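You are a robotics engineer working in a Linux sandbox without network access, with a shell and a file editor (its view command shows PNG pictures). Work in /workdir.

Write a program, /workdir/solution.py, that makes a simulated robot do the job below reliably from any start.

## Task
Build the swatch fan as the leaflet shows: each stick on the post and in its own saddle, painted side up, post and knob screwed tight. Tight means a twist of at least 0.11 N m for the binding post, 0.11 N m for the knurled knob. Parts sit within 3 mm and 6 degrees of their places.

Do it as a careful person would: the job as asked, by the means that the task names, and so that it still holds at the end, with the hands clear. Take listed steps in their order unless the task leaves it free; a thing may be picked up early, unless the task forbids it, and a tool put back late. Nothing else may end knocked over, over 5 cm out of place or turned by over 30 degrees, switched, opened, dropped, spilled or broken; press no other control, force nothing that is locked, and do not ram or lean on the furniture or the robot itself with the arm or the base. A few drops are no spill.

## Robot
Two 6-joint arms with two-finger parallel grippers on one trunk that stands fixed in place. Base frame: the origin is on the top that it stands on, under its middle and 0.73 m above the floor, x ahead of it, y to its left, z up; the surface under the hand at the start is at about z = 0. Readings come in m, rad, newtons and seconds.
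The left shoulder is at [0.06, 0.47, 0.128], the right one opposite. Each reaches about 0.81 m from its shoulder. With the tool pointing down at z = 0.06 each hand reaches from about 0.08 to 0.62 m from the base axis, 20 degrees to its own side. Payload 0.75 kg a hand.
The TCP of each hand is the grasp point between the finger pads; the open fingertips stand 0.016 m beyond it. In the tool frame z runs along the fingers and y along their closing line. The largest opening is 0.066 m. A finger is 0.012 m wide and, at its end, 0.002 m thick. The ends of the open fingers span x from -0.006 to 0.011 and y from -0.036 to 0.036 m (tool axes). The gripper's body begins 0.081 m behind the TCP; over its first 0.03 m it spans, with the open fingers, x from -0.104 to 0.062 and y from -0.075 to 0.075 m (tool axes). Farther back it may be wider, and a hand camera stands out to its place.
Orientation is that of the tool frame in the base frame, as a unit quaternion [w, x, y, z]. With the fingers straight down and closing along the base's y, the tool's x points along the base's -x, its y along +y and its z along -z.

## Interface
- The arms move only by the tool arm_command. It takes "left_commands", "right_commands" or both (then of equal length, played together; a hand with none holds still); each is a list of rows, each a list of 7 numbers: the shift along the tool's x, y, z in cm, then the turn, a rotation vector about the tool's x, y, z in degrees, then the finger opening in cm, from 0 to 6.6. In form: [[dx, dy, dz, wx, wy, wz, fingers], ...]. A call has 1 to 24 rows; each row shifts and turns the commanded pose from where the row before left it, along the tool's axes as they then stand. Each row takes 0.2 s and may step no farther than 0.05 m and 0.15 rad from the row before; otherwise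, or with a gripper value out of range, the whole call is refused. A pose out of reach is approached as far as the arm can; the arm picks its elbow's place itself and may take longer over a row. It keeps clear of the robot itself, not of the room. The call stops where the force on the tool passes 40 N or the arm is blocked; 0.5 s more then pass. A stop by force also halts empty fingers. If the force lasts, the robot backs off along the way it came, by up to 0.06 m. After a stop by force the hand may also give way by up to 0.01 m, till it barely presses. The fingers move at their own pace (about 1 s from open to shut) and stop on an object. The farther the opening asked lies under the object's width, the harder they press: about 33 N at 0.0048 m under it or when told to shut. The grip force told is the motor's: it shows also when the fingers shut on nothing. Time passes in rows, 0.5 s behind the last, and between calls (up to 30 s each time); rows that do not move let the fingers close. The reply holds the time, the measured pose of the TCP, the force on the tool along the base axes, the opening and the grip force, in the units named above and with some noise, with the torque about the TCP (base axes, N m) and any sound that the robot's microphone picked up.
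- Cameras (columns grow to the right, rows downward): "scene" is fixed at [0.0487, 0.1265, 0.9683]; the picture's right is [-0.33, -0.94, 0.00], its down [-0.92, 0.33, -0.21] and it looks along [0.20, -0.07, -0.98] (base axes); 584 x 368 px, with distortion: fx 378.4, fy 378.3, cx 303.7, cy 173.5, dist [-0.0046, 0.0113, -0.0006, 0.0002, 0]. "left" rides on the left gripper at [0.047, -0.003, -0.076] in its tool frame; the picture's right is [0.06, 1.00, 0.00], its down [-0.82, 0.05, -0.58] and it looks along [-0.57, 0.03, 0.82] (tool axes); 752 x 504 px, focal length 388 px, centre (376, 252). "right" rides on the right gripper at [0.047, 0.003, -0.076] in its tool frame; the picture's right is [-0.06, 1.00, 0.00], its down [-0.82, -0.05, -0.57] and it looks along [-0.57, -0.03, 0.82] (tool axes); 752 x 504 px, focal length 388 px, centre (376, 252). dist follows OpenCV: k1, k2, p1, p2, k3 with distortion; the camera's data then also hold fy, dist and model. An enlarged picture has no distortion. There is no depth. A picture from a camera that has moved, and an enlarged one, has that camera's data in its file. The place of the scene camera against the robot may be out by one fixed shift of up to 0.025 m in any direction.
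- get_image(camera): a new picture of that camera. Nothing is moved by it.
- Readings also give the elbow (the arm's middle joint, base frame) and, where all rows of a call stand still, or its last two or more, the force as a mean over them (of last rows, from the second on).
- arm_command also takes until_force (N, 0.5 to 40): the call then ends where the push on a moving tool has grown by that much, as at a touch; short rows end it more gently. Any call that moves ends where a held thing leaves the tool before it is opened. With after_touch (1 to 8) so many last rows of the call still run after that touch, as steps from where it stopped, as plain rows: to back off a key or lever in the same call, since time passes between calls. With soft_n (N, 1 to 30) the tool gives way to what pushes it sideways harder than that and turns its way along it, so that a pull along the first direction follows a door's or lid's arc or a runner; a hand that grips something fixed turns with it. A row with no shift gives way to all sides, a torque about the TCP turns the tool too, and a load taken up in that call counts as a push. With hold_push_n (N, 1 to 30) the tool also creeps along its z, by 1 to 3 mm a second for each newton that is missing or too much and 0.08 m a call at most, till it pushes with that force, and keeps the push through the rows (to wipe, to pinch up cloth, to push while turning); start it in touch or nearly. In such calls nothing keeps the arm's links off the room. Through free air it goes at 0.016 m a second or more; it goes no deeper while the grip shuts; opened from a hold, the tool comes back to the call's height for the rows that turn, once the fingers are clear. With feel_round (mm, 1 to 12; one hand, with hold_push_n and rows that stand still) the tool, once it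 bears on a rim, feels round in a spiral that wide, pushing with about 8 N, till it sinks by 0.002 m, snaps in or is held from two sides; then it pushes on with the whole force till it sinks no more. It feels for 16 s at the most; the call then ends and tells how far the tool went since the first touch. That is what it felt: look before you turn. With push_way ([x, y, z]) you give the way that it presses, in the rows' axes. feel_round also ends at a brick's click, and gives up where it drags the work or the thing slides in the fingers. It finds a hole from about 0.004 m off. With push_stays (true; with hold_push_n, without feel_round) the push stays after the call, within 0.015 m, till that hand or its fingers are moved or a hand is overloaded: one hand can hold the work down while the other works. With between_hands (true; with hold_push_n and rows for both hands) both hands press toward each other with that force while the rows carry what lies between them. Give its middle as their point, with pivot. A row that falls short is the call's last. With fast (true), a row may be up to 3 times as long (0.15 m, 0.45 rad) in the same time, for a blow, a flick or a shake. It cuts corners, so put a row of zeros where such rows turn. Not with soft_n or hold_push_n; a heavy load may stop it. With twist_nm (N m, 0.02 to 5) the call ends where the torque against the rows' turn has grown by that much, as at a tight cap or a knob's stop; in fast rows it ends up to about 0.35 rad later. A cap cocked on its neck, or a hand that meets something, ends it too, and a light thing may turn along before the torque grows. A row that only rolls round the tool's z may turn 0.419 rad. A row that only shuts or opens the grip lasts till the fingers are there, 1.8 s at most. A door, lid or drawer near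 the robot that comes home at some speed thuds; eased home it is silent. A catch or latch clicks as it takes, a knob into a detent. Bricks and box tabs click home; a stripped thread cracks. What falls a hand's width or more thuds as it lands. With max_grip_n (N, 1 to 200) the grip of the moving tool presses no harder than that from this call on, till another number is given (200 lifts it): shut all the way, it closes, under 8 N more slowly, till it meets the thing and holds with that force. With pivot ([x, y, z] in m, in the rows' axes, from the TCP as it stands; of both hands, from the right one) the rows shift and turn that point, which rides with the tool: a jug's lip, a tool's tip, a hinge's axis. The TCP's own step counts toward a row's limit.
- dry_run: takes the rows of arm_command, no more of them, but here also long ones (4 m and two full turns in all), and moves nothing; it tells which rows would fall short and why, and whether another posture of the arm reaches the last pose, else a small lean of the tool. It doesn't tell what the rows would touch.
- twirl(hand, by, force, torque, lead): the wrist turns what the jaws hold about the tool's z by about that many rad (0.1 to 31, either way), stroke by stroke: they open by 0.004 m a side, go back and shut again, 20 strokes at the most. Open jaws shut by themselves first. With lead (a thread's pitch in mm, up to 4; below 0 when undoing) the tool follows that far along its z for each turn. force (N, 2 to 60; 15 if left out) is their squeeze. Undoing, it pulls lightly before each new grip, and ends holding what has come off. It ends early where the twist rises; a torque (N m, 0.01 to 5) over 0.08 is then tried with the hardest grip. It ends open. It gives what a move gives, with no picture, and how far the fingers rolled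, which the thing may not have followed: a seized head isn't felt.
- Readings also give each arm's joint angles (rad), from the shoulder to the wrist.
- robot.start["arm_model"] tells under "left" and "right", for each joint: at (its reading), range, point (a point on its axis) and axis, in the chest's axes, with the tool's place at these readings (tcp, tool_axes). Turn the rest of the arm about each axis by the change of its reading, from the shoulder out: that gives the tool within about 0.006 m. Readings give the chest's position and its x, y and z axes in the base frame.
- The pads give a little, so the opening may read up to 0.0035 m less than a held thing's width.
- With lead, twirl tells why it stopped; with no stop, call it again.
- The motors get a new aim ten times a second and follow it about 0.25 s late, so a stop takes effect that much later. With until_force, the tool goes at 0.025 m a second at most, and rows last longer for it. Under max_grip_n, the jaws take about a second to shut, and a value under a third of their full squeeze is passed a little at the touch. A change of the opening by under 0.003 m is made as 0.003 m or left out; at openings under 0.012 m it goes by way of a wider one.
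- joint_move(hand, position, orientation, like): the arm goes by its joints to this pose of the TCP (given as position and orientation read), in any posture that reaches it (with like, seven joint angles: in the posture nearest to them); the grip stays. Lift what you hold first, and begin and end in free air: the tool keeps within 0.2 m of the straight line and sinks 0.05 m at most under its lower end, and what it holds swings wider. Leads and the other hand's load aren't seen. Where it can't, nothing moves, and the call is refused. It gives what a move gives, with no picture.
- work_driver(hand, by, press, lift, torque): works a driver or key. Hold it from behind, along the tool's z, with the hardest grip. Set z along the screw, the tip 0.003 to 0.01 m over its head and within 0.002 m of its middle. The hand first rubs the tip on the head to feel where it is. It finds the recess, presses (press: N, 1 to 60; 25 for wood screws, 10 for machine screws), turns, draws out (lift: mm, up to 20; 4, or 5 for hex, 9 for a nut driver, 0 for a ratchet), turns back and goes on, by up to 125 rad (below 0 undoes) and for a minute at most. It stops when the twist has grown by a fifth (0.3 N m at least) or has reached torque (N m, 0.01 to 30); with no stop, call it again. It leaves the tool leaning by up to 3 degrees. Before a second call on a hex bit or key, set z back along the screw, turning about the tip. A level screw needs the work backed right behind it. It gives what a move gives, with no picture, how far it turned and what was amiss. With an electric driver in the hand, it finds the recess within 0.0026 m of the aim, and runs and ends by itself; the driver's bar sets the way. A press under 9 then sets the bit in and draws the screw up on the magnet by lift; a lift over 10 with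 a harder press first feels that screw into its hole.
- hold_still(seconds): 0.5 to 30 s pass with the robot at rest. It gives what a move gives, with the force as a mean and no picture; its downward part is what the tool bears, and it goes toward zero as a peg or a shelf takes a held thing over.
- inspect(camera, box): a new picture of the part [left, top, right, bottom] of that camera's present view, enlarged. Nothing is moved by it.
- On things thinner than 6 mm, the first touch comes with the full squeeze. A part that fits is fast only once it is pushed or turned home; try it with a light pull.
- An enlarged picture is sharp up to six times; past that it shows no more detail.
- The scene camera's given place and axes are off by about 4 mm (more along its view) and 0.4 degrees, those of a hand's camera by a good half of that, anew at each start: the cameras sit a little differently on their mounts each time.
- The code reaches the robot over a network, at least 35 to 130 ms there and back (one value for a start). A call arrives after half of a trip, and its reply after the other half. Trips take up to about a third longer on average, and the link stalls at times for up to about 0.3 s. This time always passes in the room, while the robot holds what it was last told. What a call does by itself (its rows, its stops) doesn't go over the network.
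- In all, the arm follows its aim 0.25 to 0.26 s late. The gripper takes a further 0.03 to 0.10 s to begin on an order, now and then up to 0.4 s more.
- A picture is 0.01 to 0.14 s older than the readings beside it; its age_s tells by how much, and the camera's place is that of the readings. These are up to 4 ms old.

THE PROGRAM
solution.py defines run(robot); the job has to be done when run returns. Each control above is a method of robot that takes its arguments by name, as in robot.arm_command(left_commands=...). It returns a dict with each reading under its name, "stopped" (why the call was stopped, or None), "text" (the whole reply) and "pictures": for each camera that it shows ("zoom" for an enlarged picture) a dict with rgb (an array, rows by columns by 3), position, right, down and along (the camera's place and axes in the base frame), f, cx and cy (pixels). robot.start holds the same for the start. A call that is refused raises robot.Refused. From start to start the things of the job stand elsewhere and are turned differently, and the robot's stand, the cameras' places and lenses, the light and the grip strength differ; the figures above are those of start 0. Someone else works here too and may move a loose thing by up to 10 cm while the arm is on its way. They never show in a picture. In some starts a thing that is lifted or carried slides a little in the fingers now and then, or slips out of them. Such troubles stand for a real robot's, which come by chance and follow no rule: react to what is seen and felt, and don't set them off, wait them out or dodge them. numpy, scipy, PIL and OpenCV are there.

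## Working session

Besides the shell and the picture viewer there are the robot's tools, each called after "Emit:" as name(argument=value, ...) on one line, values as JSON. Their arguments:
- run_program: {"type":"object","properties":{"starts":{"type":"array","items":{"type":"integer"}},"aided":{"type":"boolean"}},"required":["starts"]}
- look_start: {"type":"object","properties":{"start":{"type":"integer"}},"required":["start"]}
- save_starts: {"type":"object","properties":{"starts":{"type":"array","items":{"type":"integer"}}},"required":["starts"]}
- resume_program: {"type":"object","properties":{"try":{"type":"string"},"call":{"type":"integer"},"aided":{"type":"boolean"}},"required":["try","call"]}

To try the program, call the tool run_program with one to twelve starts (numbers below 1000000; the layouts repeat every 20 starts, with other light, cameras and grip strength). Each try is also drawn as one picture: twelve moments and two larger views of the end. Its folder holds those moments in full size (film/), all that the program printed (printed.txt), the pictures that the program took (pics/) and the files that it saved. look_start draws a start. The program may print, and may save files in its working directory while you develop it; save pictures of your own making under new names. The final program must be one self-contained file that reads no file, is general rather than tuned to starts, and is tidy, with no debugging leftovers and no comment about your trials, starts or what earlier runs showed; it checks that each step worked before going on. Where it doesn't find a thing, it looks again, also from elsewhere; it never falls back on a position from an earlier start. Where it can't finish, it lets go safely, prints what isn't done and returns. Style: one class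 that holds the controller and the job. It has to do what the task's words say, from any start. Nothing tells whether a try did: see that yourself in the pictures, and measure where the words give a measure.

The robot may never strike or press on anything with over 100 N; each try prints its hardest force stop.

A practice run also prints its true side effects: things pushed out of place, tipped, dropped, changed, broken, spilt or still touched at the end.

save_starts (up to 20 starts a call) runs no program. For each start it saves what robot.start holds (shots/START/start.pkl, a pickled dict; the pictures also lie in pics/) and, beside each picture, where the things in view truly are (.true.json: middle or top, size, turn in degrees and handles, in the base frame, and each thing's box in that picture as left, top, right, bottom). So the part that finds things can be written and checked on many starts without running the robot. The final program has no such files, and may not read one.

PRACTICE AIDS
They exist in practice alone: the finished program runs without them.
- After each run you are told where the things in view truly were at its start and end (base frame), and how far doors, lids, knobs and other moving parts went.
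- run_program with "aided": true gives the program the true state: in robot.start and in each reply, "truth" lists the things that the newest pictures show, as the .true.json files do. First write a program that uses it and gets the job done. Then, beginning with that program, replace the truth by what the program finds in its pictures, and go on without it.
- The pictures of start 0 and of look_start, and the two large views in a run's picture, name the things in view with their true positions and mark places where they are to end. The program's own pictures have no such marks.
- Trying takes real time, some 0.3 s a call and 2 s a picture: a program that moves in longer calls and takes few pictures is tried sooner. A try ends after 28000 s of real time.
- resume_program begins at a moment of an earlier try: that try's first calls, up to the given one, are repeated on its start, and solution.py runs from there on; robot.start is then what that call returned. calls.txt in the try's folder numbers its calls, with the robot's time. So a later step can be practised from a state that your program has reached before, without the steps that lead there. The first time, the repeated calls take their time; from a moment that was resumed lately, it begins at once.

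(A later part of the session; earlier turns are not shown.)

```bash
cd /workdir/dev && ls -la && cat mk.sh && cat full.py && wc -l p*.py harness* && cat p1_geom.py p1b_shapes.py
```

```text
total 816
drwxr-xr-x 2 agent agent   4096 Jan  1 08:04 .
drwxr-xr-x 8 agent agent   4096 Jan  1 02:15 ..
-rw-r--r-- 1 agent agent    654 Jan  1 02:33 cl.py
-rw-r--r-- 1 agent agent  78093 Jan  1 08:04 core.py
-rw-r--r-- 1 agent agent  66158 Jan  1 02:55 db.pkl
-rw-r--r-- 1 agent agent   2711 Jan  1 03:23 dl.py
-rw-r--r-- 1 agent agent    341 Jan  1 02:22 e1.py
-rw-r--r-- 1 agent agent    452 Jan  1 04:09 e10.py
-rw-r--r-- 1 agent agent   1246 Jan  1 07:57 e11.py
-rw-r--r-- 1 agent agent   1004 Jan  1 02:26 e2.py
-rw-r--r-- 1 agent agent   1617 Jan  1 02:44 e3.py
-rw-r--r-- 1 agent agent    654 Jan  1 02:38 e4.py
-rw-r--r-- 1 agent agent    369 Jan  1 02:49 e5.py
-rw-r--r-- 1 agent agent    260 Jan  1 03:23 e6.py
-rw-r--r-- 1 agent agent   1041 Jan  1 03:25 e7.py
-rw-r--r-- 1 agent agent   1399 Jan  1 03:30 e8.py
-rw-r--r-- 1 agent agent   1583 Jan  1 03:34 e9.py
-rw-r--r-- 1 agent agent    220 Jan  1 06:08 full.py
-rw-r--r-- 1 agent agent   3913 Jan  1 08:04 harness.py
-rw-r--r-- 1 agent agent  49952 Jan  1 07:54 ins.pkl
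-rwxr-xr-x 1 agent agent    312 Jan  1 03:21 mk.sh
-rwxr-xr-x 1 agent agent    311 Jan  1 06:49 o.sh
-rw-r--r-- 1 agent agent   4370 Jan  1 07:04 p1_geom.py
-rw-r--r-- 1 agent agent   4768 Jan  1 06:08 p1b_shapes.py
-rw-r--r-- 1 agent agent  13477 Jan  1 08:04 p2_vis.py
-rw-r--r-- 1 agent agent   5345 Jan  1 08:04 p2b_find.py
-rw-r--r-- 1 agent agent   5816 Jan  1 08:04 p3_arm.py
-rw-r--r-- 1 agent agent  15235 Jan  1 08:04 p4_job.py
-rw-r--r-- 1 agent agent  25169 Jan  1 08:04 p5_build.py
-rw-r--r-- 1 agent agent  21647 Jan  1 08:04 p5_old.py
-rw-r--r-- 1 agent agent   3362 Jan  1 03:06 posts.pkl
-rw-r--r-- 1 agent agent 125389 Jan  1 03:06 scan.pkl
-rw-r--r-- 1 agent agent    736 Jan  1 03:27 sf.py
-rw-r--r-- 1 agent agent    518 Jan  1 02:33 sh.py
-rw-r--r-- 1 agent agent  77197 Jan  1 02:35 sight.pkl
-rw-r--r-- 1 agent agent    335 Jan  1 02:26 st.py
-rw-r--r-- 1 agent agent  78101 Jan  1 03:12 sticks.pkl
-rw-r--r-- 1 agent agent    906 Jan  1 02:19 t1.py
-rw-r--r-- 1 agent agent   1127 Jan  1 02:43 t10.py
-rw-r--r-- 1 agent agent   1495 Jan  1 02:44 t11.py
-rw-r--r-- 1 agent agent    196 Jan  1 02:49 t12.py
-rw-r--r-- 1 agent agent   1464 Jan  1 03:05 t13.py
-rw-r--r-- 1 agent agent    832 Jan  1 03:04 t14.py
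-rw-r--r-- 1 agent agent    860 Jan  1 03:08 t15.py
-rw-r--r-- 1 agent agent    890 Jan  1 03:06 t16.py
-rw-r--r-- 1 agent agent    810 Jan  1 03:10 t17.py
-rw-r--r-- 1 agent agent   2407 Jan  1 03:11 t18.py
-rw-r--r-- 1 agent agent   1322 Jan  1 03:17 t19.py
-rw-r--r-- 1 agent agent    366 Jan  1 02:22 t2.py
-rw-r--r-- 1 agent agent    933 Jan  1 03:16 t20.py
-rw-r--r-- 1 agent agent    878 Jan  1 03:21 t21.py
-rw-r--r-- 1 agent agent    448 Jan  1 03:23 t22.py
-rw-r--r-- 1 agent agent   1107 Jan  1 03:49 t23.py
-rw-r--r-- 1 agent agent    746 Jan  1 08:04 t24.py
-rw-r--r-- 1 agent agent    773 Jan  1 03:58 t25.py
-rw-r--r-- 1 agent agent    858 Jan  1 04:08 t26.py
-rw-r--r-- 1 agent agent   1246 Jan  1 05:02 t27.py
-rw-r--r-- 1 agent agent    717 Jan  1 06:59 t28.py
-rw-r--r-- 1 agent agent   1571 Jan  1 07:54 t29.py
-rw-r--r-- 1 agent agent    128 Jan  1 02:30 t3.py
-rw-r--r-- 1 agent agent   1235 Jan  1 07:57 t30.py
-rw-r--r-- 1 agent agent   2409 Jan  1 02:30 t4.py
-rw-r--r-- 1 agent agent   2211 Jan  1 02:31 t5.py
-rw-r--r-- 1 agent agent    685 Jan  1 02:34 t6.py
-rw-r--r-- 1 agent agent   1782 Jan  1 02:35 t7.py
-rw-r--r-- 1 agent agent   2217 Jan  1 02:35 t8.py
-rw-r--r-- 1 agent agent    569 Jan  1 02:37 t9.py
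-rw-r--r-- 1 agent agent    497 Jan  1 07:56 tr.py
-rw-r--r-- 1 agent agent    544 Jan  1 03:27 tx.py
#!/bin/bash
cd /workdir/dev; cat p1_geom.py p1b_shapes.py p2_vis.py p2b_find.py p3_arm.py p4_job.py p5_build.py harness.py > core.py
(cat core.py; if [ -n "$2" ]; then python st.py $2 $3; else echo "STATE = None"; fi; cat $1) > ../solution.py; python -c "compile(open('/workdir/solution.py').read(),'s','exec')"
def body(job, rec):
    if STATE is None: job.calibrate(); mark('cal')
    else: job.jaws(job.arms[0], job.arms[0].jaws)
    job.build()
    for arm in job.arms: job.park(arm)
def run(robot): harness(robot, body, STATE)
  134 p1_geom.py
   95 p1b_shapes.py
  264 p2_vis.py
  111 p2b_find.py
  103 p3_arm.py
  285 p4_job.py
  459 p5_build.py
  395 p5_old.py
   64 harness.py
 1910 total
from contextlib import suppress
from types import SimpleNamespace

import cv2
import numpy as np
from scipy.optimize import least_squares, linear_sum_assignment
from scipy.spatial import ConvexHull, cKDTree
from scipy.spatial.transform import Rotation

MM = 1e-3
DEG = np.pi / 180
OPEN = 66 * MM
JAW_ROOM = 14 * MM              # the fingers open this much wider than a part
STRAIGHTEST_ELBOW = 33 * DEG
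STRAIGHTEST_WRIST = 12 * DEG
CLEAR_HEIGHT = 0.125            # the tool crosses the table no lower than this
HOVER = 50 * MM                 # a part is looked at from this far above its grip
GOOD_PLAN = 20                  # a plan of less merit is weighed against moving the part first
STROKE_END = 2.6                # the wrist's angle at either end of a screwing stroke
LEAD = 1.1 * MM                 # the threads' advance in one turn
TIGHT = 0.18                    # the twist in N m at which screwing ends,
JUST_TIGHT = 0.135              # and the one that will do if the fingers slip before that


# ------------------------------------------------------------------ poses (4 x 4 matrices)

def pose(place=(0, 0, 0), turn=(0, 0, 0)):
    """The pose with this place and this rotation vector."""
    T = np.eye(4)
    T[:3, :3] = cv2.Rodrigues(np.array(turn, float))[0]
    T[:3, 3] = place
    return T


def at(x=0.0, y=0.0, z=0.0, yaw=0.0):
    return pose((x, y, z), (0, 0, yaw))


def pitched(angle):
    return pose(turn=(0, angle, 0))


def from_axes(place, axes):
    T = pose(place)
    T[:3, :3] = Rotation.from_matrix(np.array(axes, float).T).as_matrix()
    return T


def inverse(T):
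    out = np.eye(4)
    out[:3, :3] = T[:3, :3].T
    out[:3, 3] = -T[:3, 3] @ T[:3, :3]
    return out


def apply(T, points):
    return np.asarray(points) @ T[:3, :3].T + T[:3, 3]


def nudged(T, step):
    """T shifted and turned along its own axes."""
    return T @ pose(step[:3], step[3:])


def local_step(A, B):
    """The shift and turn along A's axes that lead from A to B."""
    D = inverse(A) @ B
    sine = np.array([D[2, 1] - D[1, 2], D[0, 2] - D[2, 0], D[1, 0] - D[0, 1]]) / 2
    angle = np.arctan2(norm(sine), (np.trace(D) - 2) / 2)
    return np.r_[D[:3, 3], sine * angle / max(norm(sine), 1e-12)]


def base_step(A, B):
    """The shift and turn along the base's axes that lead from A to B."""
    return (local_step(A, B).reshape(2, 3) @ A[:3, :3].T).ravel()


def yaw_of(T):
    return np.arctan2(T[1, 0], T[0, 0])


def wrapped(angle):
    return (angle + np.pi) % (2 * np.pi) - np.pi


def norm(v):
    return np.linalg.norm(v, axis=-1)


def cross(a, b):
    return a[..., [1, 2, 0]] * b[..., [2, 0, 1]] - a[..., [2, 0, 1]] * b[..., [1, 2, 0]]


FINGERS_DOWN = pitched(np.pi)


def hand_pose(place, yaw, lean=0.0):
    """Fingers down, the camera looking towards yaw; with lean the fingers point that way too."""
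    return at(*place, yaw) @ pitched(-lean) @ FINGERS_DOWN


# ------------------------------------------------------------------ shapes (lists of convex solids)

def solid(corners):
    """The convex hull of these corners (mm), with its faces and the two faces at each edge."""
    corners = np.array(corners, float) * MM
    hull = ConvexHull(corners)
    planes = hull.equations
    edges = np.array([[*np.delete(triangle, k), face, other]
                      for face, (triangle, others) in enumerate(zip(hull.simplices, hull.neighbors))
                      for k, other in enumerate(others)
                      if other > face and planes[face, :3] @ planes[other, :3] < 0.9999])
    sides = planes[edges[:, 2:]]
    distinct = np.unique(np.round(planes, 5) + 0.0, axis=0, return_index=True)[1]
    return SimpleNamespace(ends=corners[edges[:, :2]], sides=sides, planes=planes[distinct],
                           sharp=(sides[:, 0, :3] * sides[:, 1, :3]).sum(1) < 0.9, frame=np.eye(4))


def placed(shape, T):
    return [SimpleNamespace(**{**vars(part), "frame": T @ part.frame}) for part in shape]


def prism(outline, low, high):
    return solid([(x, y, z) for z in (low, high) for x, y in outline])


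def circle(radius, count=24):
    angles = np.arange(count) * 2 * np.pi / count
    return radius * np.c_[np.cos(angles), np.sin(angles)]


def turned(*profile):
    """A round solid from its (radius, height) pairs."""
    return solid([(x, y, z) for radius, z in profile for x, y in circle(radius)])


PLATE_TOP, STUD_TOP, POST_TOP = 12 * MM, 20 * MM, 80 * MM
SADDLES = [at(z=(24 + 3.1 * k) * MM, yaw=(77 - 14 * k) * DEG) for k in range(12)]


def stand_shape():
    """A half-round plate with the stud at the origin and twelve forked saddles round its rim."""
    rim = [(x, y) for x, y in circle(87.8, 72) if x > -1]
    shape = [prism(rim + [(-27.8, 87.8), (-27.8, -87.8)], 0, 12), turned((3, 12), (3, 18.5), (2, 20))]
    for saddle in SADDLES:
        parts = [prism([(r, t) for r in (74.6, 82.5) for t in (-8.85, 8.85)], 12 - saddle[2, 3] / MM, 0)]
        cheek = (6.2, 0), (6.2, 3.2), (8.5, 6.1), (8.85, 6.1), (8.85, 0)
        parts += [solid([(r, side * t, z) for r in (74.6, 82.5) for t, z in cheek]) for side in (-1, 1)]
        shape += placed(parts, saddle)
    return shape


def stick_shape():
    """The ring's hole is at the origin, the underside at z = 0 and the nail along x."""
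    oval = np.sign(circle(1, 20)) * abs(circle(1, 20)) ** 0.6 * (17.8, 8.5)
    nail = solid([(109.7 + x * size, y * size, z) for size, z in ((1, 2), (0.85, 3.5), (0.4, 5.2)) for x, y in oval])
    seam = prism([(x, y) for x in (4.6, 9.5) for y in (-5.5, 5.5)], 2, 3.3)
    seam.ends, seam.sides, seam.sharp = seam.ends[:0], seam.sides[:0], seam.sharp[:0]
    return [turned((8.4, 0), (8.4, 3)), turned((3.7, 3), (3.7, 3.02)), seam, nail,
            prism([(x, y) for x in (6, 94) for y in (-5.75, 5.75)], 0, 3)]


STAND, STICK = stand_shape(), stick_shape()
POST = [turned((11.5, 0), (12.5, 1), (12.5, 11), (11.5, 12)), turned((3, 12), (3, 61)),
        turned((2.9, 61), (2.9, 66.7), (1.8, 68))]
COLLAR = [turned((11.1, 0), (11.1, 9)), turned((3.7, 9), (3.7, 9.02))]
KNOB = [turned((12.15, 0), (13.15, 1), (13.15, 13), (12.15, 14))]
LYING = at(z=14.2 * MM) @ pitched(99.8 * DEG)       # the post on its side, its tip towards x
LYING_POST = placed(POST, LYING)
FINGERTIP = pose((2.5 * MM, 0, 15.6 * MM))

# A finger's visible edges and its whole outline, in the tool frame, with the jaws shut.
FINGER_EDGES = MM * np.array([[(14.39, 12.12, -10.48), (9.36, 0.14, 15.44)],
                              [(5.8, -0.05, 15.7), (-1.5, -0.17, 15.41)],
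                              [(-1.38, -0.05, 14.39), (-15.55, 3.89, -24.93)]])
FINGER_OUTLINE = MM * np.array([(18, 60, -30), (17.4, 18, -23.6), (8.5, 0.3, 15.7), (-2.4, -0.2, 15.4),
                                (-20.9, 5.5, -41.2), (-20, 60, -40)])


def lowest_corner(T):
    """How high the lowest corner of the fingertips is, with the tool at T."""
    return apply(T, MM * np.array([(-1.5, 0, 15.5), (8.5, 0, 15.6)]))[:, 2].min()


def both_fingers(points, opening):
    return [(points + [0, opening / 2, 0]) * [1, side, 1] for side in (-1, 1)]

# The nails in the leaflet's order, lowest first: how light, how red and how blue each is beside its stick.
NAILS = {"red": (-0.54, 0.7, 0.01), "orange": (-0.26, 0.43, -0.31), "yellow": (-0.28, 0.07, -0.69),
         "green": (-0.34, -0.5, -0.32), "teal": (-0.41, -0.66, 0.06), "blue": (-0.32, -0.2, 0.51),
         "purple": (-0.39, 0.31, 0.59), "pink": (-0.1, 0.39, 0.27), "brown": (-0.58, 0.4, -0.19),
         "grey": (-0.13, -0.13, 0.14), "white": (0.0, -0.02, 0.05), "black": (-0.77, -0.04, 0.13)}

# Every part in the order of building: its shape and its place on the stand.
FAN = {"post": (POST, at(z=PLATE_TOP)),
       **{name: (STICK, SADDLES[k] @ at(z=-0.1 * k * MM) @ pitched(-0.1 * k / 78)) for k, name in enumerate(NAILS)},
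       "collar": (COLLAR, at(z=60 * MM)), "knob": (KNOB, at(z=71 * MM))}
SCREWS = "post", "knob"
NAIL_POINTS = MM * np.array([(x, y, 4.5) for x in range(98, 123, 3) for y in range(-4, 5, 2)])


# ------------------------------------------------------------------ grips (poses of the tool in a part's frame)

def pinch(x, lean, height, yaw=0.0):
    """The grip with the fingertips at x and their lowest corner at this height."""
    T = hand_pose((x, 0, 0), yaw, lean) @ inverse(FINGERTIP)
    return at(z=height - lowest_corner(T)) @ T


SCREW_GRIP = pinch(-2 * MM, 0, 2 * MM)


def round_grips(leans):
    return [(abs(lean) / 5, pinch(0, lean * DEG, 1.5 * MM)) for lean in leans]


def stick_grips(T):
    """Grips across the ring of the stick at T; on its rest the fingertips can go below it."""
    return [(abs(lean) / 5 + yaw, pinch(0, lean * DEG, (-3.5 - abs(lean) / 24 if T[2, 3] > 7 * MM else 0.2) * MM, yaw))
            for yaw in (0, np.pi) for lean in (0, 12, -12, 24, -24)]


def width_of(shape):
    return MM * (16.8 if shape is STICK else 6 if shape is LYING_POST else 22 if shape is COLLAR else 25)


def all_turns(shape, T):
    """The poses that are as good as T for a part of this shape."""
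    return [T] if shape is STICK or shape is LYING_POST else [T @ at(yaw=yaw * DEG) for yaw in range(0, 360, 20)]
```

```bash
cd /workdir/dev && cat p5_build.py | head -420
```

```text
    # -------------------------------------------------------------- what is where

    def fan_shape(self):
        """The stand with all that has been built on it."""
        return STAND + [solid for name in self.built for solid in placed(*FAN[name])]

    def columns(self, without=None, later=False):
        """Upright cylinders (x, y, top, radius) round the robot's feet, the fan and the other loose parts.

        With later, they stand as they will when the turn of the part that is left out has come."""
        columns = [(0, 0, 1, 0.048), (*apply(self.stand, (0.02, 0, 0))[:2], PLATE_TOP, 0.05)]
        columns += [(*arm.points[0, :2], *size) for arm in self.arms for size in ((0.05, 0.115), (0.25, 0.07))]
        columns += [(*apply(self.stand @ saddle, (0.078, 0, 0.007)), 0.01) for saddle in SADDLES]
        parts = {name: (part.shape, part.T) for name, part in self.loose.items() if name != without}
        for name in list(FAN)[:list(FAN).index(without)] if later else self.built:
            parts[name] = FAN[name][0], self.stand @ FAN[name][1]
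        return np.vstack([columns, *(columns_round(shape, T) for shape, T in parts.values())])

    def find_stand(self, views):
        """Check that the stand is where it was, and search for it if it is not."""
        sight = confirm(views, self.fan_shape(), self.stand, 8 * MM)
        if sight.score < 0.45:
            guesses = scan(table_map(views, PLATE_TOP, 4 * MM), STAND[:1], np.arange(0, 360, 6) * DEG, 8)
            sight = max([sight] + [confirm(views, self.fan_shape(), T, 15 * MM) for T in guesses], key=lambda s: s.score)
        if sight.score > 0.4 and norm(local_step(self.stand, sight.T) * (1, 1, 0, 0, 0, 0.1)) > 4 * MM:
            self.stand = at(*sight.T[:2, 3], 0, yaw_of(sight.T))

    def take_stock(self, views):
        """Find the stand, the parts that are still loose, and whatever else takes up room on the table."""
        self.find_stand(views)
        wanted = [name for name in FAN if name not in self.built]
        self.loose = {}
        plan = table_map(views, 11 * MM, 2 * MM)
        self.loose = find_sticks(views, [name for name in wanted if name in NAILS], self.columns()[:, :3])
        self.loose.update(find_small_parts(plan, views, wanted, self.columns()[:, :3]))
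        known = self.columns()
        self.marks = plan.points[::2, ::2, :2][plan.odd[::2, ::2] > 0.2]
        crowded = plan.points[::6, ::6, :2][cv2.GaussianBlur(plan.odd, (0, 0), 5)[::6, ::6] > 0.2]
        self.clutter = crowded[(norm(crowded[:, None] - known[:, :2]) - known[:, 3]).min(1) > 28 * MM]
        for part in self.loose.values():  #D
            part.views = []  #D
        print('stock', {n: (p.T[:3, 3] * 1e3).round().tolist() + [round(yaw_of(p.T) / DEG), round(float(p.score), 2)] for n, p in self.loose.items()})  #D

    def survey(self, shift=(0, 0)):
        """Look over the whole table again."""
        views = []
        for arm in self.arms:
            self.park(self.arms[arm is self.arms[0]])
            self.rise(arm)
            for q in self.survey_poses(arm, shift):
                self.travel(arm, q)
                views.append(self.look(arm))
        self.take_stock(views)

    # -------------------------------------------------------------- choosing how to move a part

    def merit(self, arm, T, opening, columns):
        """How well the arm can work at T and just above it: up to 20, and minus infinity if it cannot."""
        if gap(T[:3, 3], self.stand[:3, 3]) < 0.02:
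            columns = columns[norm(columns[:, :2] - self.stand[:2, 3]) > 0.07]
        room = room_for_hand(T, opening, columns)
        q = posture_for(arm, T) if room > 0 else None
        raised = None if q is None else posture_for(arm, at(z=HOVER) @ T, q)
        if raised is None:
            return -np.inf
        if len(self.clutter):
            room = min(room, 0.02 + room_for_hand(T, opening, np.c_[self.clutter, np.tile((0.12, 0), (len(self.clutter), 1))]))
        ease = np.array([raised[2] - STRAIGHTEST_ELBOW, q[4] - STRAIGHTEST_WRIST, *np.minimum(q - arm.limits[:, 0], arm.limits[:, 1] - q)])
        return min(room / MM, 20) - np.maximum(12 - ease / DEG, 0).sum() - 0.5 * abs(q[5]) - self.chance.uniform(0, 1)

    def best_of(self, arm, poses, grip, opening, columns):
        merits = [self.merit(arm, T @ grip, opening, columns) for T in poses]
        return max(merits), poses[np.argmax(merits)]

    def plan(self, name, grips, places, later=False):
        """The best arm, grip and place for moving a loose part; the merit is that of both ends together."""
        part, columns = self.loose[name], self.columns(name, later)
        best = SimpleNamespace(merit=-np.inf, name=name, shape=part.shape, width=width_of(part.shape))
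        best.opening = best.width + JAW_ROOM
        own = np.array(columns_round(part.shape, part.T))[:, None]
        covered = (norm(own[..., :2] - columns[:, :2]) < own[..., 3] + columns[:, 3] + 4 * MM) & (own[..., 2] + 5 * MM < columns[:, 2])
        for arm in self.arms if places and not (covered.any() and later and self.built != list(FAN)[:list(FAN).index(name)]) else []:
            for drawback, grip in grips:
                taking, source = self.best_of(arm, all_turns(part.shape, part.T), grip, best.opening, columns)
                if taking + 20 - drawback > best.merit:
                    putting, place = self.best_of(arm, places, grip, best.opening, columns)
                    if taking + putting - drawback > best.merit:
                        vars(best).update(merit=taking + putting - drawback, arm=arm, grip=grip, place=place, source=source)
        print('plan', name, best.merit > -np.inf and (best.arm.name, round(best.merit, 1), 'lean', round(np.arctan2(best.grip[0, 2], -best.grip[2, 2]) / DEG), 'place', (best.place[:3, 3] * 1e3).round(), round(yaw_of(best.place @ best.grip @ FINGERS_DOWN) / DEG), 'from', round(yaw_of(best.source @ best.grip @ FINGERS_DOWN) / DEG)))  #D
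        return best

    def next_step(self, name, shape, T):
        """The grips (each with its drawback) and the places for the step that this part needs next."""
        if shape is LYING_POST:
            return ([(0, pinch(45 * MM, -35 * DEG, 0.8 * MM)), (3, pinch(45 * MM, -28 * DEG, 0.8 * MM))],
                    [at(z=1 * MM) @ spot @ pitched(6 * DEG) @ inverse(LYING) for spot in self.handy_places(name, POST)])
        seat = self.stand @ FAN[name][1]
        if shape is STICK:
            seat[2, 3] = max(seat[2, 3] + 5 * MM, 45 * MM)
            return stick_grips(T), [seat]
        return round_grips((0, 15, 30)) if shape is COLLAR else [(0, SCREW_GRIP)], all_turns(shape, seat)

    def free_places(self, name, shape, count=10):
        """Poses on the bare table, near the stand and well apart, in which a part of this shape has room."""
        columns = np.vstack([self.columns(name), self.columns(name, later=True)])
        x, y = np.meshgrid(np.arange(0.06, 0.5, 0.005), np.arange(-0.4, 0.4, 0.005), indexing="ij")
        grid = np.dstack([x, y])
        room = np.minimum(cKDTree(self.marks).query(grid)[0], (norm(grid[:, :, None] - columns[:, :2]) - columns[:, 3]).min(2))
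        room = np.pad(room[1:-1, 1:-1], 1)
        half = 64 * MM if shape is STICK else 34 * MM if shape is LYING_POST else 0
        yaws = np.arange(0, 360, 20 if half else 360) * DEG
        axes = np.linspace(-half, half, 13)[:, None, None] * np.c_[np.cos(yaws), np.sin(yaws)]
        cells = np.clip(np.round((grid[:, :, None, None] + axes - grid[0, 0]) / 0.005).astype(int), 0, np.subtract(x.shape, 1))
        room = room[cells[..., 0], cells[..., 1]].min(2)
        fits = room > (18 if shape is STICK else 26) * MM
        liking = np.minimum(room.max(2), 0.045) - norm(grid - self.stand[:2, 3]) / 10
        spots, places = [], []
        for cell in sorted(map(tuple, np.argwhere(fits.any(2))), key=lambda cell: -liking[cell]):
            if len(spots) < count and all(norm(grid[cell] - spot) > 0.045 for spot in spots):
                spots.append(grid[cell])
                places += [at(*grid[cell], 0, yaw) @ at(-half) for yaw in yaws[fits[cell]]]
        return places

    def handy_places(self, name, shape):
        """Free places from which one of the arms could do the part's next step."""
        grips, places = self.next_step(name, shape, np.eye(4))
        columns, opening = self.columns(name, later=True), width_of(shape) + JAW_ROOM
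        able = [(self.best_of(arm, places, grip, opening, columns)[0] - drawback, arm, grip)
                for arm in self.arms for drawback, grip in grips if places]
        able = sorted(able, key=lambda option: -option[0])[:3]
        return [T for place in self.free_places(name, shape)
                if any(putting + self.merit(arm, T @ grip, opening, columns) > GOOD_PLAN + 4
                       for putting, arm, grip in able if putting > 0 for T in all_turns(shape, place))
                for T in all_turns(shape, place)]

    def plan_relay(self, name):
        """Plan to put a part that neither arm can bring on from where it is in a handier place."""
        part = self.loose[name]
        if part.shape is LYING_POST:
            grips = [(abs(lean) / 10, pinch(38 * MM, lean * DEG, 0.8 * MM, yaw)) for lean in (0, -20, 20, -35, 35) for yaw in (0, np.pi)]
        elif part.shape is STICK:
            grips = stick_grips(np.eye(4))
        else:
            grips = round_grips((0, 15, 30, 45))
        return self.plan(name, grips, self.handy_places(name, part.shape))

    # -------------------------------------------------------------- taking and putting down

    def locate(self, plan, T, off_by):
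        """Look at the part that is expected at T, and give its pose."""
        view = self.look(plan.arm)
        turns = (0, -6, 6, -12, 12) if plan.shape is LYING_POST else (0,)
        fit = best(fit_shape(view, plan.shape, T @ at(yaw=turn * DEG), level(5 * MM, 4 * MM, 4 * DEG), off_by) for turn in turns)
        print(' locate', plan.name, round(fit.score, 2), fit.count, local_step(T, fit.T) / U6, fit.doubt[:3] / MM, 'z', round(fit.T[2, 3] / MM, 1))  #D
        REC.log[-1]['fits'] = [('lying' if plan.shape is LYING_POST else plan.name, fit.T)]  #D
        if fit.score < (0.33 if plan.shape is LYING_POST else 0.4):
            raise Setback(f"the {plan.name} is not where it was")
        if plan.shape is STICK and in_sight(view, project(view, apply(fit.T, NAIL_POINTS))).all():
            unlike = dict(zip(NAILS, misfits(view, fit.T)))
            print('  colour', round(unlike[plan.name], 2), min(unlike, key=unlike.get), round(min(unlike.values()), 2))  #D
            if unlike[plan.name] > min(unlike.values()) + 0.2:
                raise Setback(f"another stick lies where the {plan.name} one was")
        return fit.T

    def take(self, plan):
        """Pick the part up as planned; gives its pose in the tool frame."""
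        arm, T = plan.arm, plan.source
        self.go(arm, at(z=HOVER) @ T @ plan.grip)
        T = self.locate(plan, T, 12 * MM)
        self.line(arm, at(z=20 * MM) @ T @ plan.grip)
        T = self.locate(plan, T, 3 * MM)
        self.jaws(arm, plan.opening)
        if plan.source[2, 3] < 7 * MM:
            self.line(arm, at(z=7 * MM) @ T @ plan.grip)
            self.touch_down(arm, at(z=-9 * MM) @ T @ plan.grip)
            print(' table at', round(lowest_corner(arm.hand) * 1e3, 1), 'seen', round(T[2, 3] * 1e3, 1))  #D
            T[2, 3] = lowest_corner(arm.hand)
        self.line(arm, T @ plan.grip, pace=0.01)
        self.settle(arm, T @ plan.grip, 1.0 * MM)
        self.jaws(arm, 0)
        print(' gripped', plan.name, arm.opening, local_step(T @ plan.grip, arm.hand) / U6)  #D
        self.check_grip(plan)
        held = nudged(inverse(plan.grip), local_step(inverse(plan.grip), inverse(arm.hand) @ T) * (1, 0, 1, 0, 1, plan.shape is STICK))
        self.carried = SimpleNamespace(**{**vars(plan), "place": T}), held
        self.line(arm, at(z=25 * MM) @ arm.hand, pace=0.01)
        return held

    @staticmethod
    def check_grip(plan):
        if not -4 * MM < plan.arm.opening - plan.width < 2 * MM:
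            raise Setback(f"the {plan.name} is not between the fingers")

    def let_go(self, plan):
        self.jaws(plan.arm, plan.opening)
        self.line(plan.arm, at(z=HOVER / 2) @ plan.arm.hand)
        self.jaws(plan.arm, OPEN)

    def set_down(self, plan, held):
        """Put the held part on the table at the planned place and draw back; gives its pose."""
        arm = plan.arm
        grip = plan.place @ inverse(held)
        self.go(arm, at(z=15 * MM) @ grip)
        if arm.opening < 2 * MM:
            raise Setback(f"the {plan.name} has slipped out")
        self.touch_down(arm, at(z=-8 * MM) @ grip)
        print(' set down', base_step(grip, arm.hand) / U6)  #D
        rest, self.carried = arm.hand @ held, None
        self.jaws(arm, plan.opening)
        self.jaws(arm, 50 * MM)
        self.line(arm, at(z=0.02) @ arm.hand @ at(z=-0.03))
        self.rise(arm)
        self.jaws(arm, OPEN)
        return rest

    # -------------------------------------------------------------- building

    def find_fan(self, view, guess, off_by, screens, turns=(0,)):
        """The stand's pose in the picture; where it fits badly, it may have been turned or pushed."""
        def attempt(turn, reach):
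            return fit_shape(view, self.fan_shape(), guess @ at(yaw=turn * DEG), [4 * MM] * 3 + [0.4 * DEG] * 2 + [2 * DEG], reach, screens)

        fan = best(attempt(turn, off_by) for turn in turns)
        if fan.score < 0.4:
            fan = best([fan] + [attempt(turn, 15 * MM) for turn in range(-12, 13, 4)])
        print('  fan', round(fan.score, 2), fan.count, local_step(guess, fan.T) / U6)  #D
        if fan.score < 0.3:
            raise Setback("the stand is not where it was")
        return fan.T

    def thread(self, plan, held):
        """Ease the held part over the stud or the post and lower it as far as it goes; gives the stand's pose."""
        arm, stand = plan.arm, self.stand
        turn = at(yaw=yaw_of(inverse(stand) @ plan.place))
        tip, seat = STUD_TOP if plan.shape is POST else POST_TOP, FAN[plan.name][1][2, 3]

        def goal(height):
            return stand @ at(z=height) @ turn @ inverse(held)

        def observe(off_by=3 * MM):
            """Find both the part and the fan in one picture; gives the part's offset and height."""
            nonlocal stand, held
            self.check_grip(plan)
            view = self.look(arm)
            part = fit_held(view, plan.shape, arm.hand @ held)
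            slid = local_step(arm.hand @ held, part.T)  #D
            if part.score < 0.25:
                raise Setback(f"the {plan.name} has shifted in the fingers")
            stand, held = self.find_fan(view, stand, off_by, placed(plan.shape, part.T)), inverse(arm.hand) @ part.T
            REC.log[-1]['fits'] = [(plan.name, part.T), (list(self.built), stand)]  #D
            print(' sight', plan.name, round(part.score, 2), 'slid', slid / U6, 'rel', local_step(stand @ at(z=tip) @ turn, part.T) / U6)  #D
            return local_step(stand @ turn, part.T)

        self.go(arm, goal(max(tip + 12 * MM, 75 * MM)))
        miss = observe(10 * MM)
        if plan.shape is POST:
            self.line(arm, goal(tip + 12 * MM))
            miss = observe()
        pushes = 0
        for _ in range(30):
            if norm(miss[:2]) < (1.3 if pushes else 0.8) * MM and miss[2] < tip + 5 * MM and pushes < 3:
                pushes += 1
                if plan.name in SCREWS:
                    turn = turn @ at(yaw=-0.2)
                self.line(arm, goal(min(miss[2], tip - 1 * MM) - 3.5 * MM), pace=0.002)
            else:
                if miss[2] < tip + 1 * MM:
                    self.line(arm, at(z=tip + 2 * MM - miss[2]) @ arm.hand, pace=0.01)
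                pushes = 0
                self.line(arm, goal(tip + 2 * MM), pace=0.01)
                self.settle(arm, goal(tip + 2 * MM))
            miss = observe()
            if norm(miss[:2]) < 1.3 * MM and miss[2] < tip - (1.7 if plan.shape is KNOB else 3) * MM:
                if plan.name not in SCREWS or pushes > 1 and norm(miss[3:5]) < 4 * DEG:
                    break
        else:
            raise Setback(f"the {plan.name} does not go on")
        if plan.name not in SCREWS:
            for _ in range(4):
                height = seat - min(0, lowest_corner(inverse(held)))
                self.touch_down(arm, goal(height - 1 * MM), 15)
                miss = observe()
                if miss[2] < height + 2.5 * MM and abs(miss[5]) < 1 * DEG:
                    break
            else:
                raise Setback(f"the {plan.name} does not go down to its place")
        self.carried = None
        return stand

    def regrip(self, plan):
        """Open, turn the wrist back and centre the fingers on the part that is being screwed."""
        arm = plan.arm
        self.jaws(arm, plan.opening)
        T = arm.hand @ inverse(SCREW_GRIP)
        if abs(T[2, :2]).max() > 2 * DEG:
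            self.settle(arm, at(*T[:3, 3], yaw_of(T)) @ SCREW_GRIP, 1.0 * MM)
        self.roll(arm, -STROKE_END, 0.41)
        T = at(*T[:3, 3], yaw_of(arm.hand @ inverse(SCREW_GRIP)))
        for _ in range(3):
            fit = fit_shape(self.look(arm), plan.shape, T, level(2 * MM, 2 * MM, 0.1 * DEG), 5 * MM)
            T, miss = fit.T, local_step(fit.T @ SCREW_GRIP, arm.hand)
            print('  regrip', round(fit.score, 2), miss / U6, (T[:3, 3] - self.stand[:3, 3]) / MM)  #D
            REC.log[-1]['fits'] = [(plan.name, fit.T)]  #D
            if fit.score < 0.22:
                raise Setback(f"the {plan.name} is not on its thread")
            if norm(miss[:3] * (1, 1, 0.5)) < 1.2 * MM:
                break
            self.settle(arm, at(*T[:3, 3], yaw_of(T)) @ SCREW_GRIP)

    def turn_on(self, arm):
        """Turn on by a small step; gives the torque that the wrist then exerts."""
        self.roll(arm, arm.spin * arm.aim[5] + 0.05, 0.1)
        return arm.twist

    def screw(self, plan):
        """Turn the part down in strokes of the wrist, and from its seat on in small steps till it is tight."""
        arm, seated = plan.arm, False
        self.reset_aim(arm)
        for _ in range(18):
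            self.regrip(plan)
            friction = np.mean([self.turn_on(arm) for _ in range(7)][1:]) if seated else None
            self.jaws(arm, 0)
            self.check_grip(plan)
            twists = []
            while seated and len(twists) < 16:
                twists.append(self.turn_on(arm) - friction)
                if len(twists) >= 3 and np.mean(twists[-3:]) > TIGHT or len(twists) == 16 and np.mean(twists[-8:]) > JUST_TIGHT:
                    print('  tight', np.round(twists, 2))  #D
                    return
            if seated: print('  not tight', np.round(twists, 2))  #D
            seated = np.mean(twists[-8:]) > 0.06 if seated else False
            seated = seated or self.roll(arm, STROKE_END, 0.15, LEAD, twist_nm=0.05)
        raise Setback(f"the {plan.name} does not get tight")

    def look_at_place(self, plan, stand):
        """Find the stand, and on it the part that should be near its place; gives the part's fit."""
        view, seat = self.look(plan.arm), FAN[plan.name][1]
        if plan.shape is not STICK:
            seat = seat @ at(yaw=yaw_of(inverse(stand) @ plan.arm.hand @ FINGERS_DOWN))
        stand = self.find_fan(view, stand, 8 * MM, placed(plan.shape, stand @ seat), range(-16, 5, 4) if plan.name in SCREWS else (0,))
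        self.stand = at(*stand[:2, 3], 0, yaw_of(stand))
        part = fit_held(view, plan.shape, stand @ seat)
        part.miss = local_step(stand @ seat, part.T)
        REC.log[-1]['fits'] = [(plan.name, part.T), (list(self.built), stand)]  #D
        print(' place', plan.name, round(part.score, 2), part.miss / U6)  #D
        return part

    def check_place(self, plan, stand):
        """See that the part which has just been let go lies in its place."""
        if plan.name in SCREWS:
            stand = pose((*(plan.arm.hand @ inverse(SCREW_GRIP))[:2, 3] - stand[:2, 3], 0)) @ stand
        part = self.look_at_place(plan, stand)
        miss = part.miss * (1, 1, 0.75, 0, *[plan.shape is STICK] * 2)
        if part.score < 0.25 or norm(miss[:2]) > 2.2 * MM or abs(miss[2]) > 2.2 * MM or norm(miss[4:]) > 2.5 * DEG:
            raise Setback(f"the {plan.name} is not in its place")

    def return_to_screw(self, plan):
        """Put the open fingers round a part that was left on its thread; gives False if it is no longer there."""
        above = at(z=HOVER / 2) @ self.stand @ FAN[plan.name][1]
        above = self.best_of(plan.arm, all_turns(plan.shape, above), SCREW_GRIP, OPEN, self.columns(plan.name))[1]
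        self.go(plan.arm, above @ SCREW_GRIP)
        part = self.look_at_place(plan, self.stand)
        if part.score < 0.25 or norm(part.miss[:2]) > 4 * MM or norm(part.miss[3:5]) > 8 * DEG:
            return False
        self.line(plan.arm, at(*part.T[:3, 3], yaw_of(part.T)) @ SCREW_GRIP, pace=0.01)
        return True

    def make_ready(self, name):
        """Move the part or stand it up till it can be brought to the stand; gives the plan for that."""
        for _ in range(4):
            part = self.loose[name]
            plan = self.plan(name, *self.next_step(name, part.shape, part.T), later=True)
            relay = self.plan_relay(name) if plan.merit < GOOD_PLAN else plan
            if relay.merit > plan.merit + 6:
                rest = self.set_down(relay, self.take(relay))
                part.T = at(*rest[:2, 3], 0, yaw_of(rest))
            elif plan.merit == -np.inf:
                return None
            elif part.shape is LYING_POST:
                rest = self.set_down(plan, self.take(plan)) @ LYING
                part.shape, part.T = POST, at(*rest[:2, 3])
            else:
                return plan
        return None

    def clear_the_way(self):
        """Move the parts that the growing fan would cover or hem in, while they can still be reached."""
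        fan = np.vstack([axis_of(self.stand @ FAN[name][1]) for name in NAILS])
        for name, part in self.loose.items():
            if name != "post" and gap(np.array(columns_round(part.shape, part.T)), fan) < 0.06:
                self.make_ready(name)

    def fit(self, name):
        """Bring one part from the table to its place on the stand."""
        if self.mounted and self.return_to_screw(self.mounted):
            plan, stand = self.mounted, self.stand
        else:
            self.mounted = None
            if name not in self.loose:
                raise Setback(f"the {name} is nowhere to be seen")
            plan = self.make_ready(name)
            if plan is None:
                raise Setback(f"the {name} is out of reach")
            stand = self.thread(plan, self.take(plan))
            mark(name + '_on')  #D
        if name in SCREWS:
            self.mounted = plan
            self.screw(plan)
        self.let_go(plan)
        self.check_place(plan, stand)
        self.mounted = None
        self.built.append(name)
        self.loose.pop(name, None)

    def recover(self):
        """Put back whatever is still in the fingers, and get both hands clear."""
        for arm in self.arms:
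            self.reset_aim(arm)
        if self.carried and self.carried[0].arm.opening > 2 * MM:
            plan, held = self.carried
```

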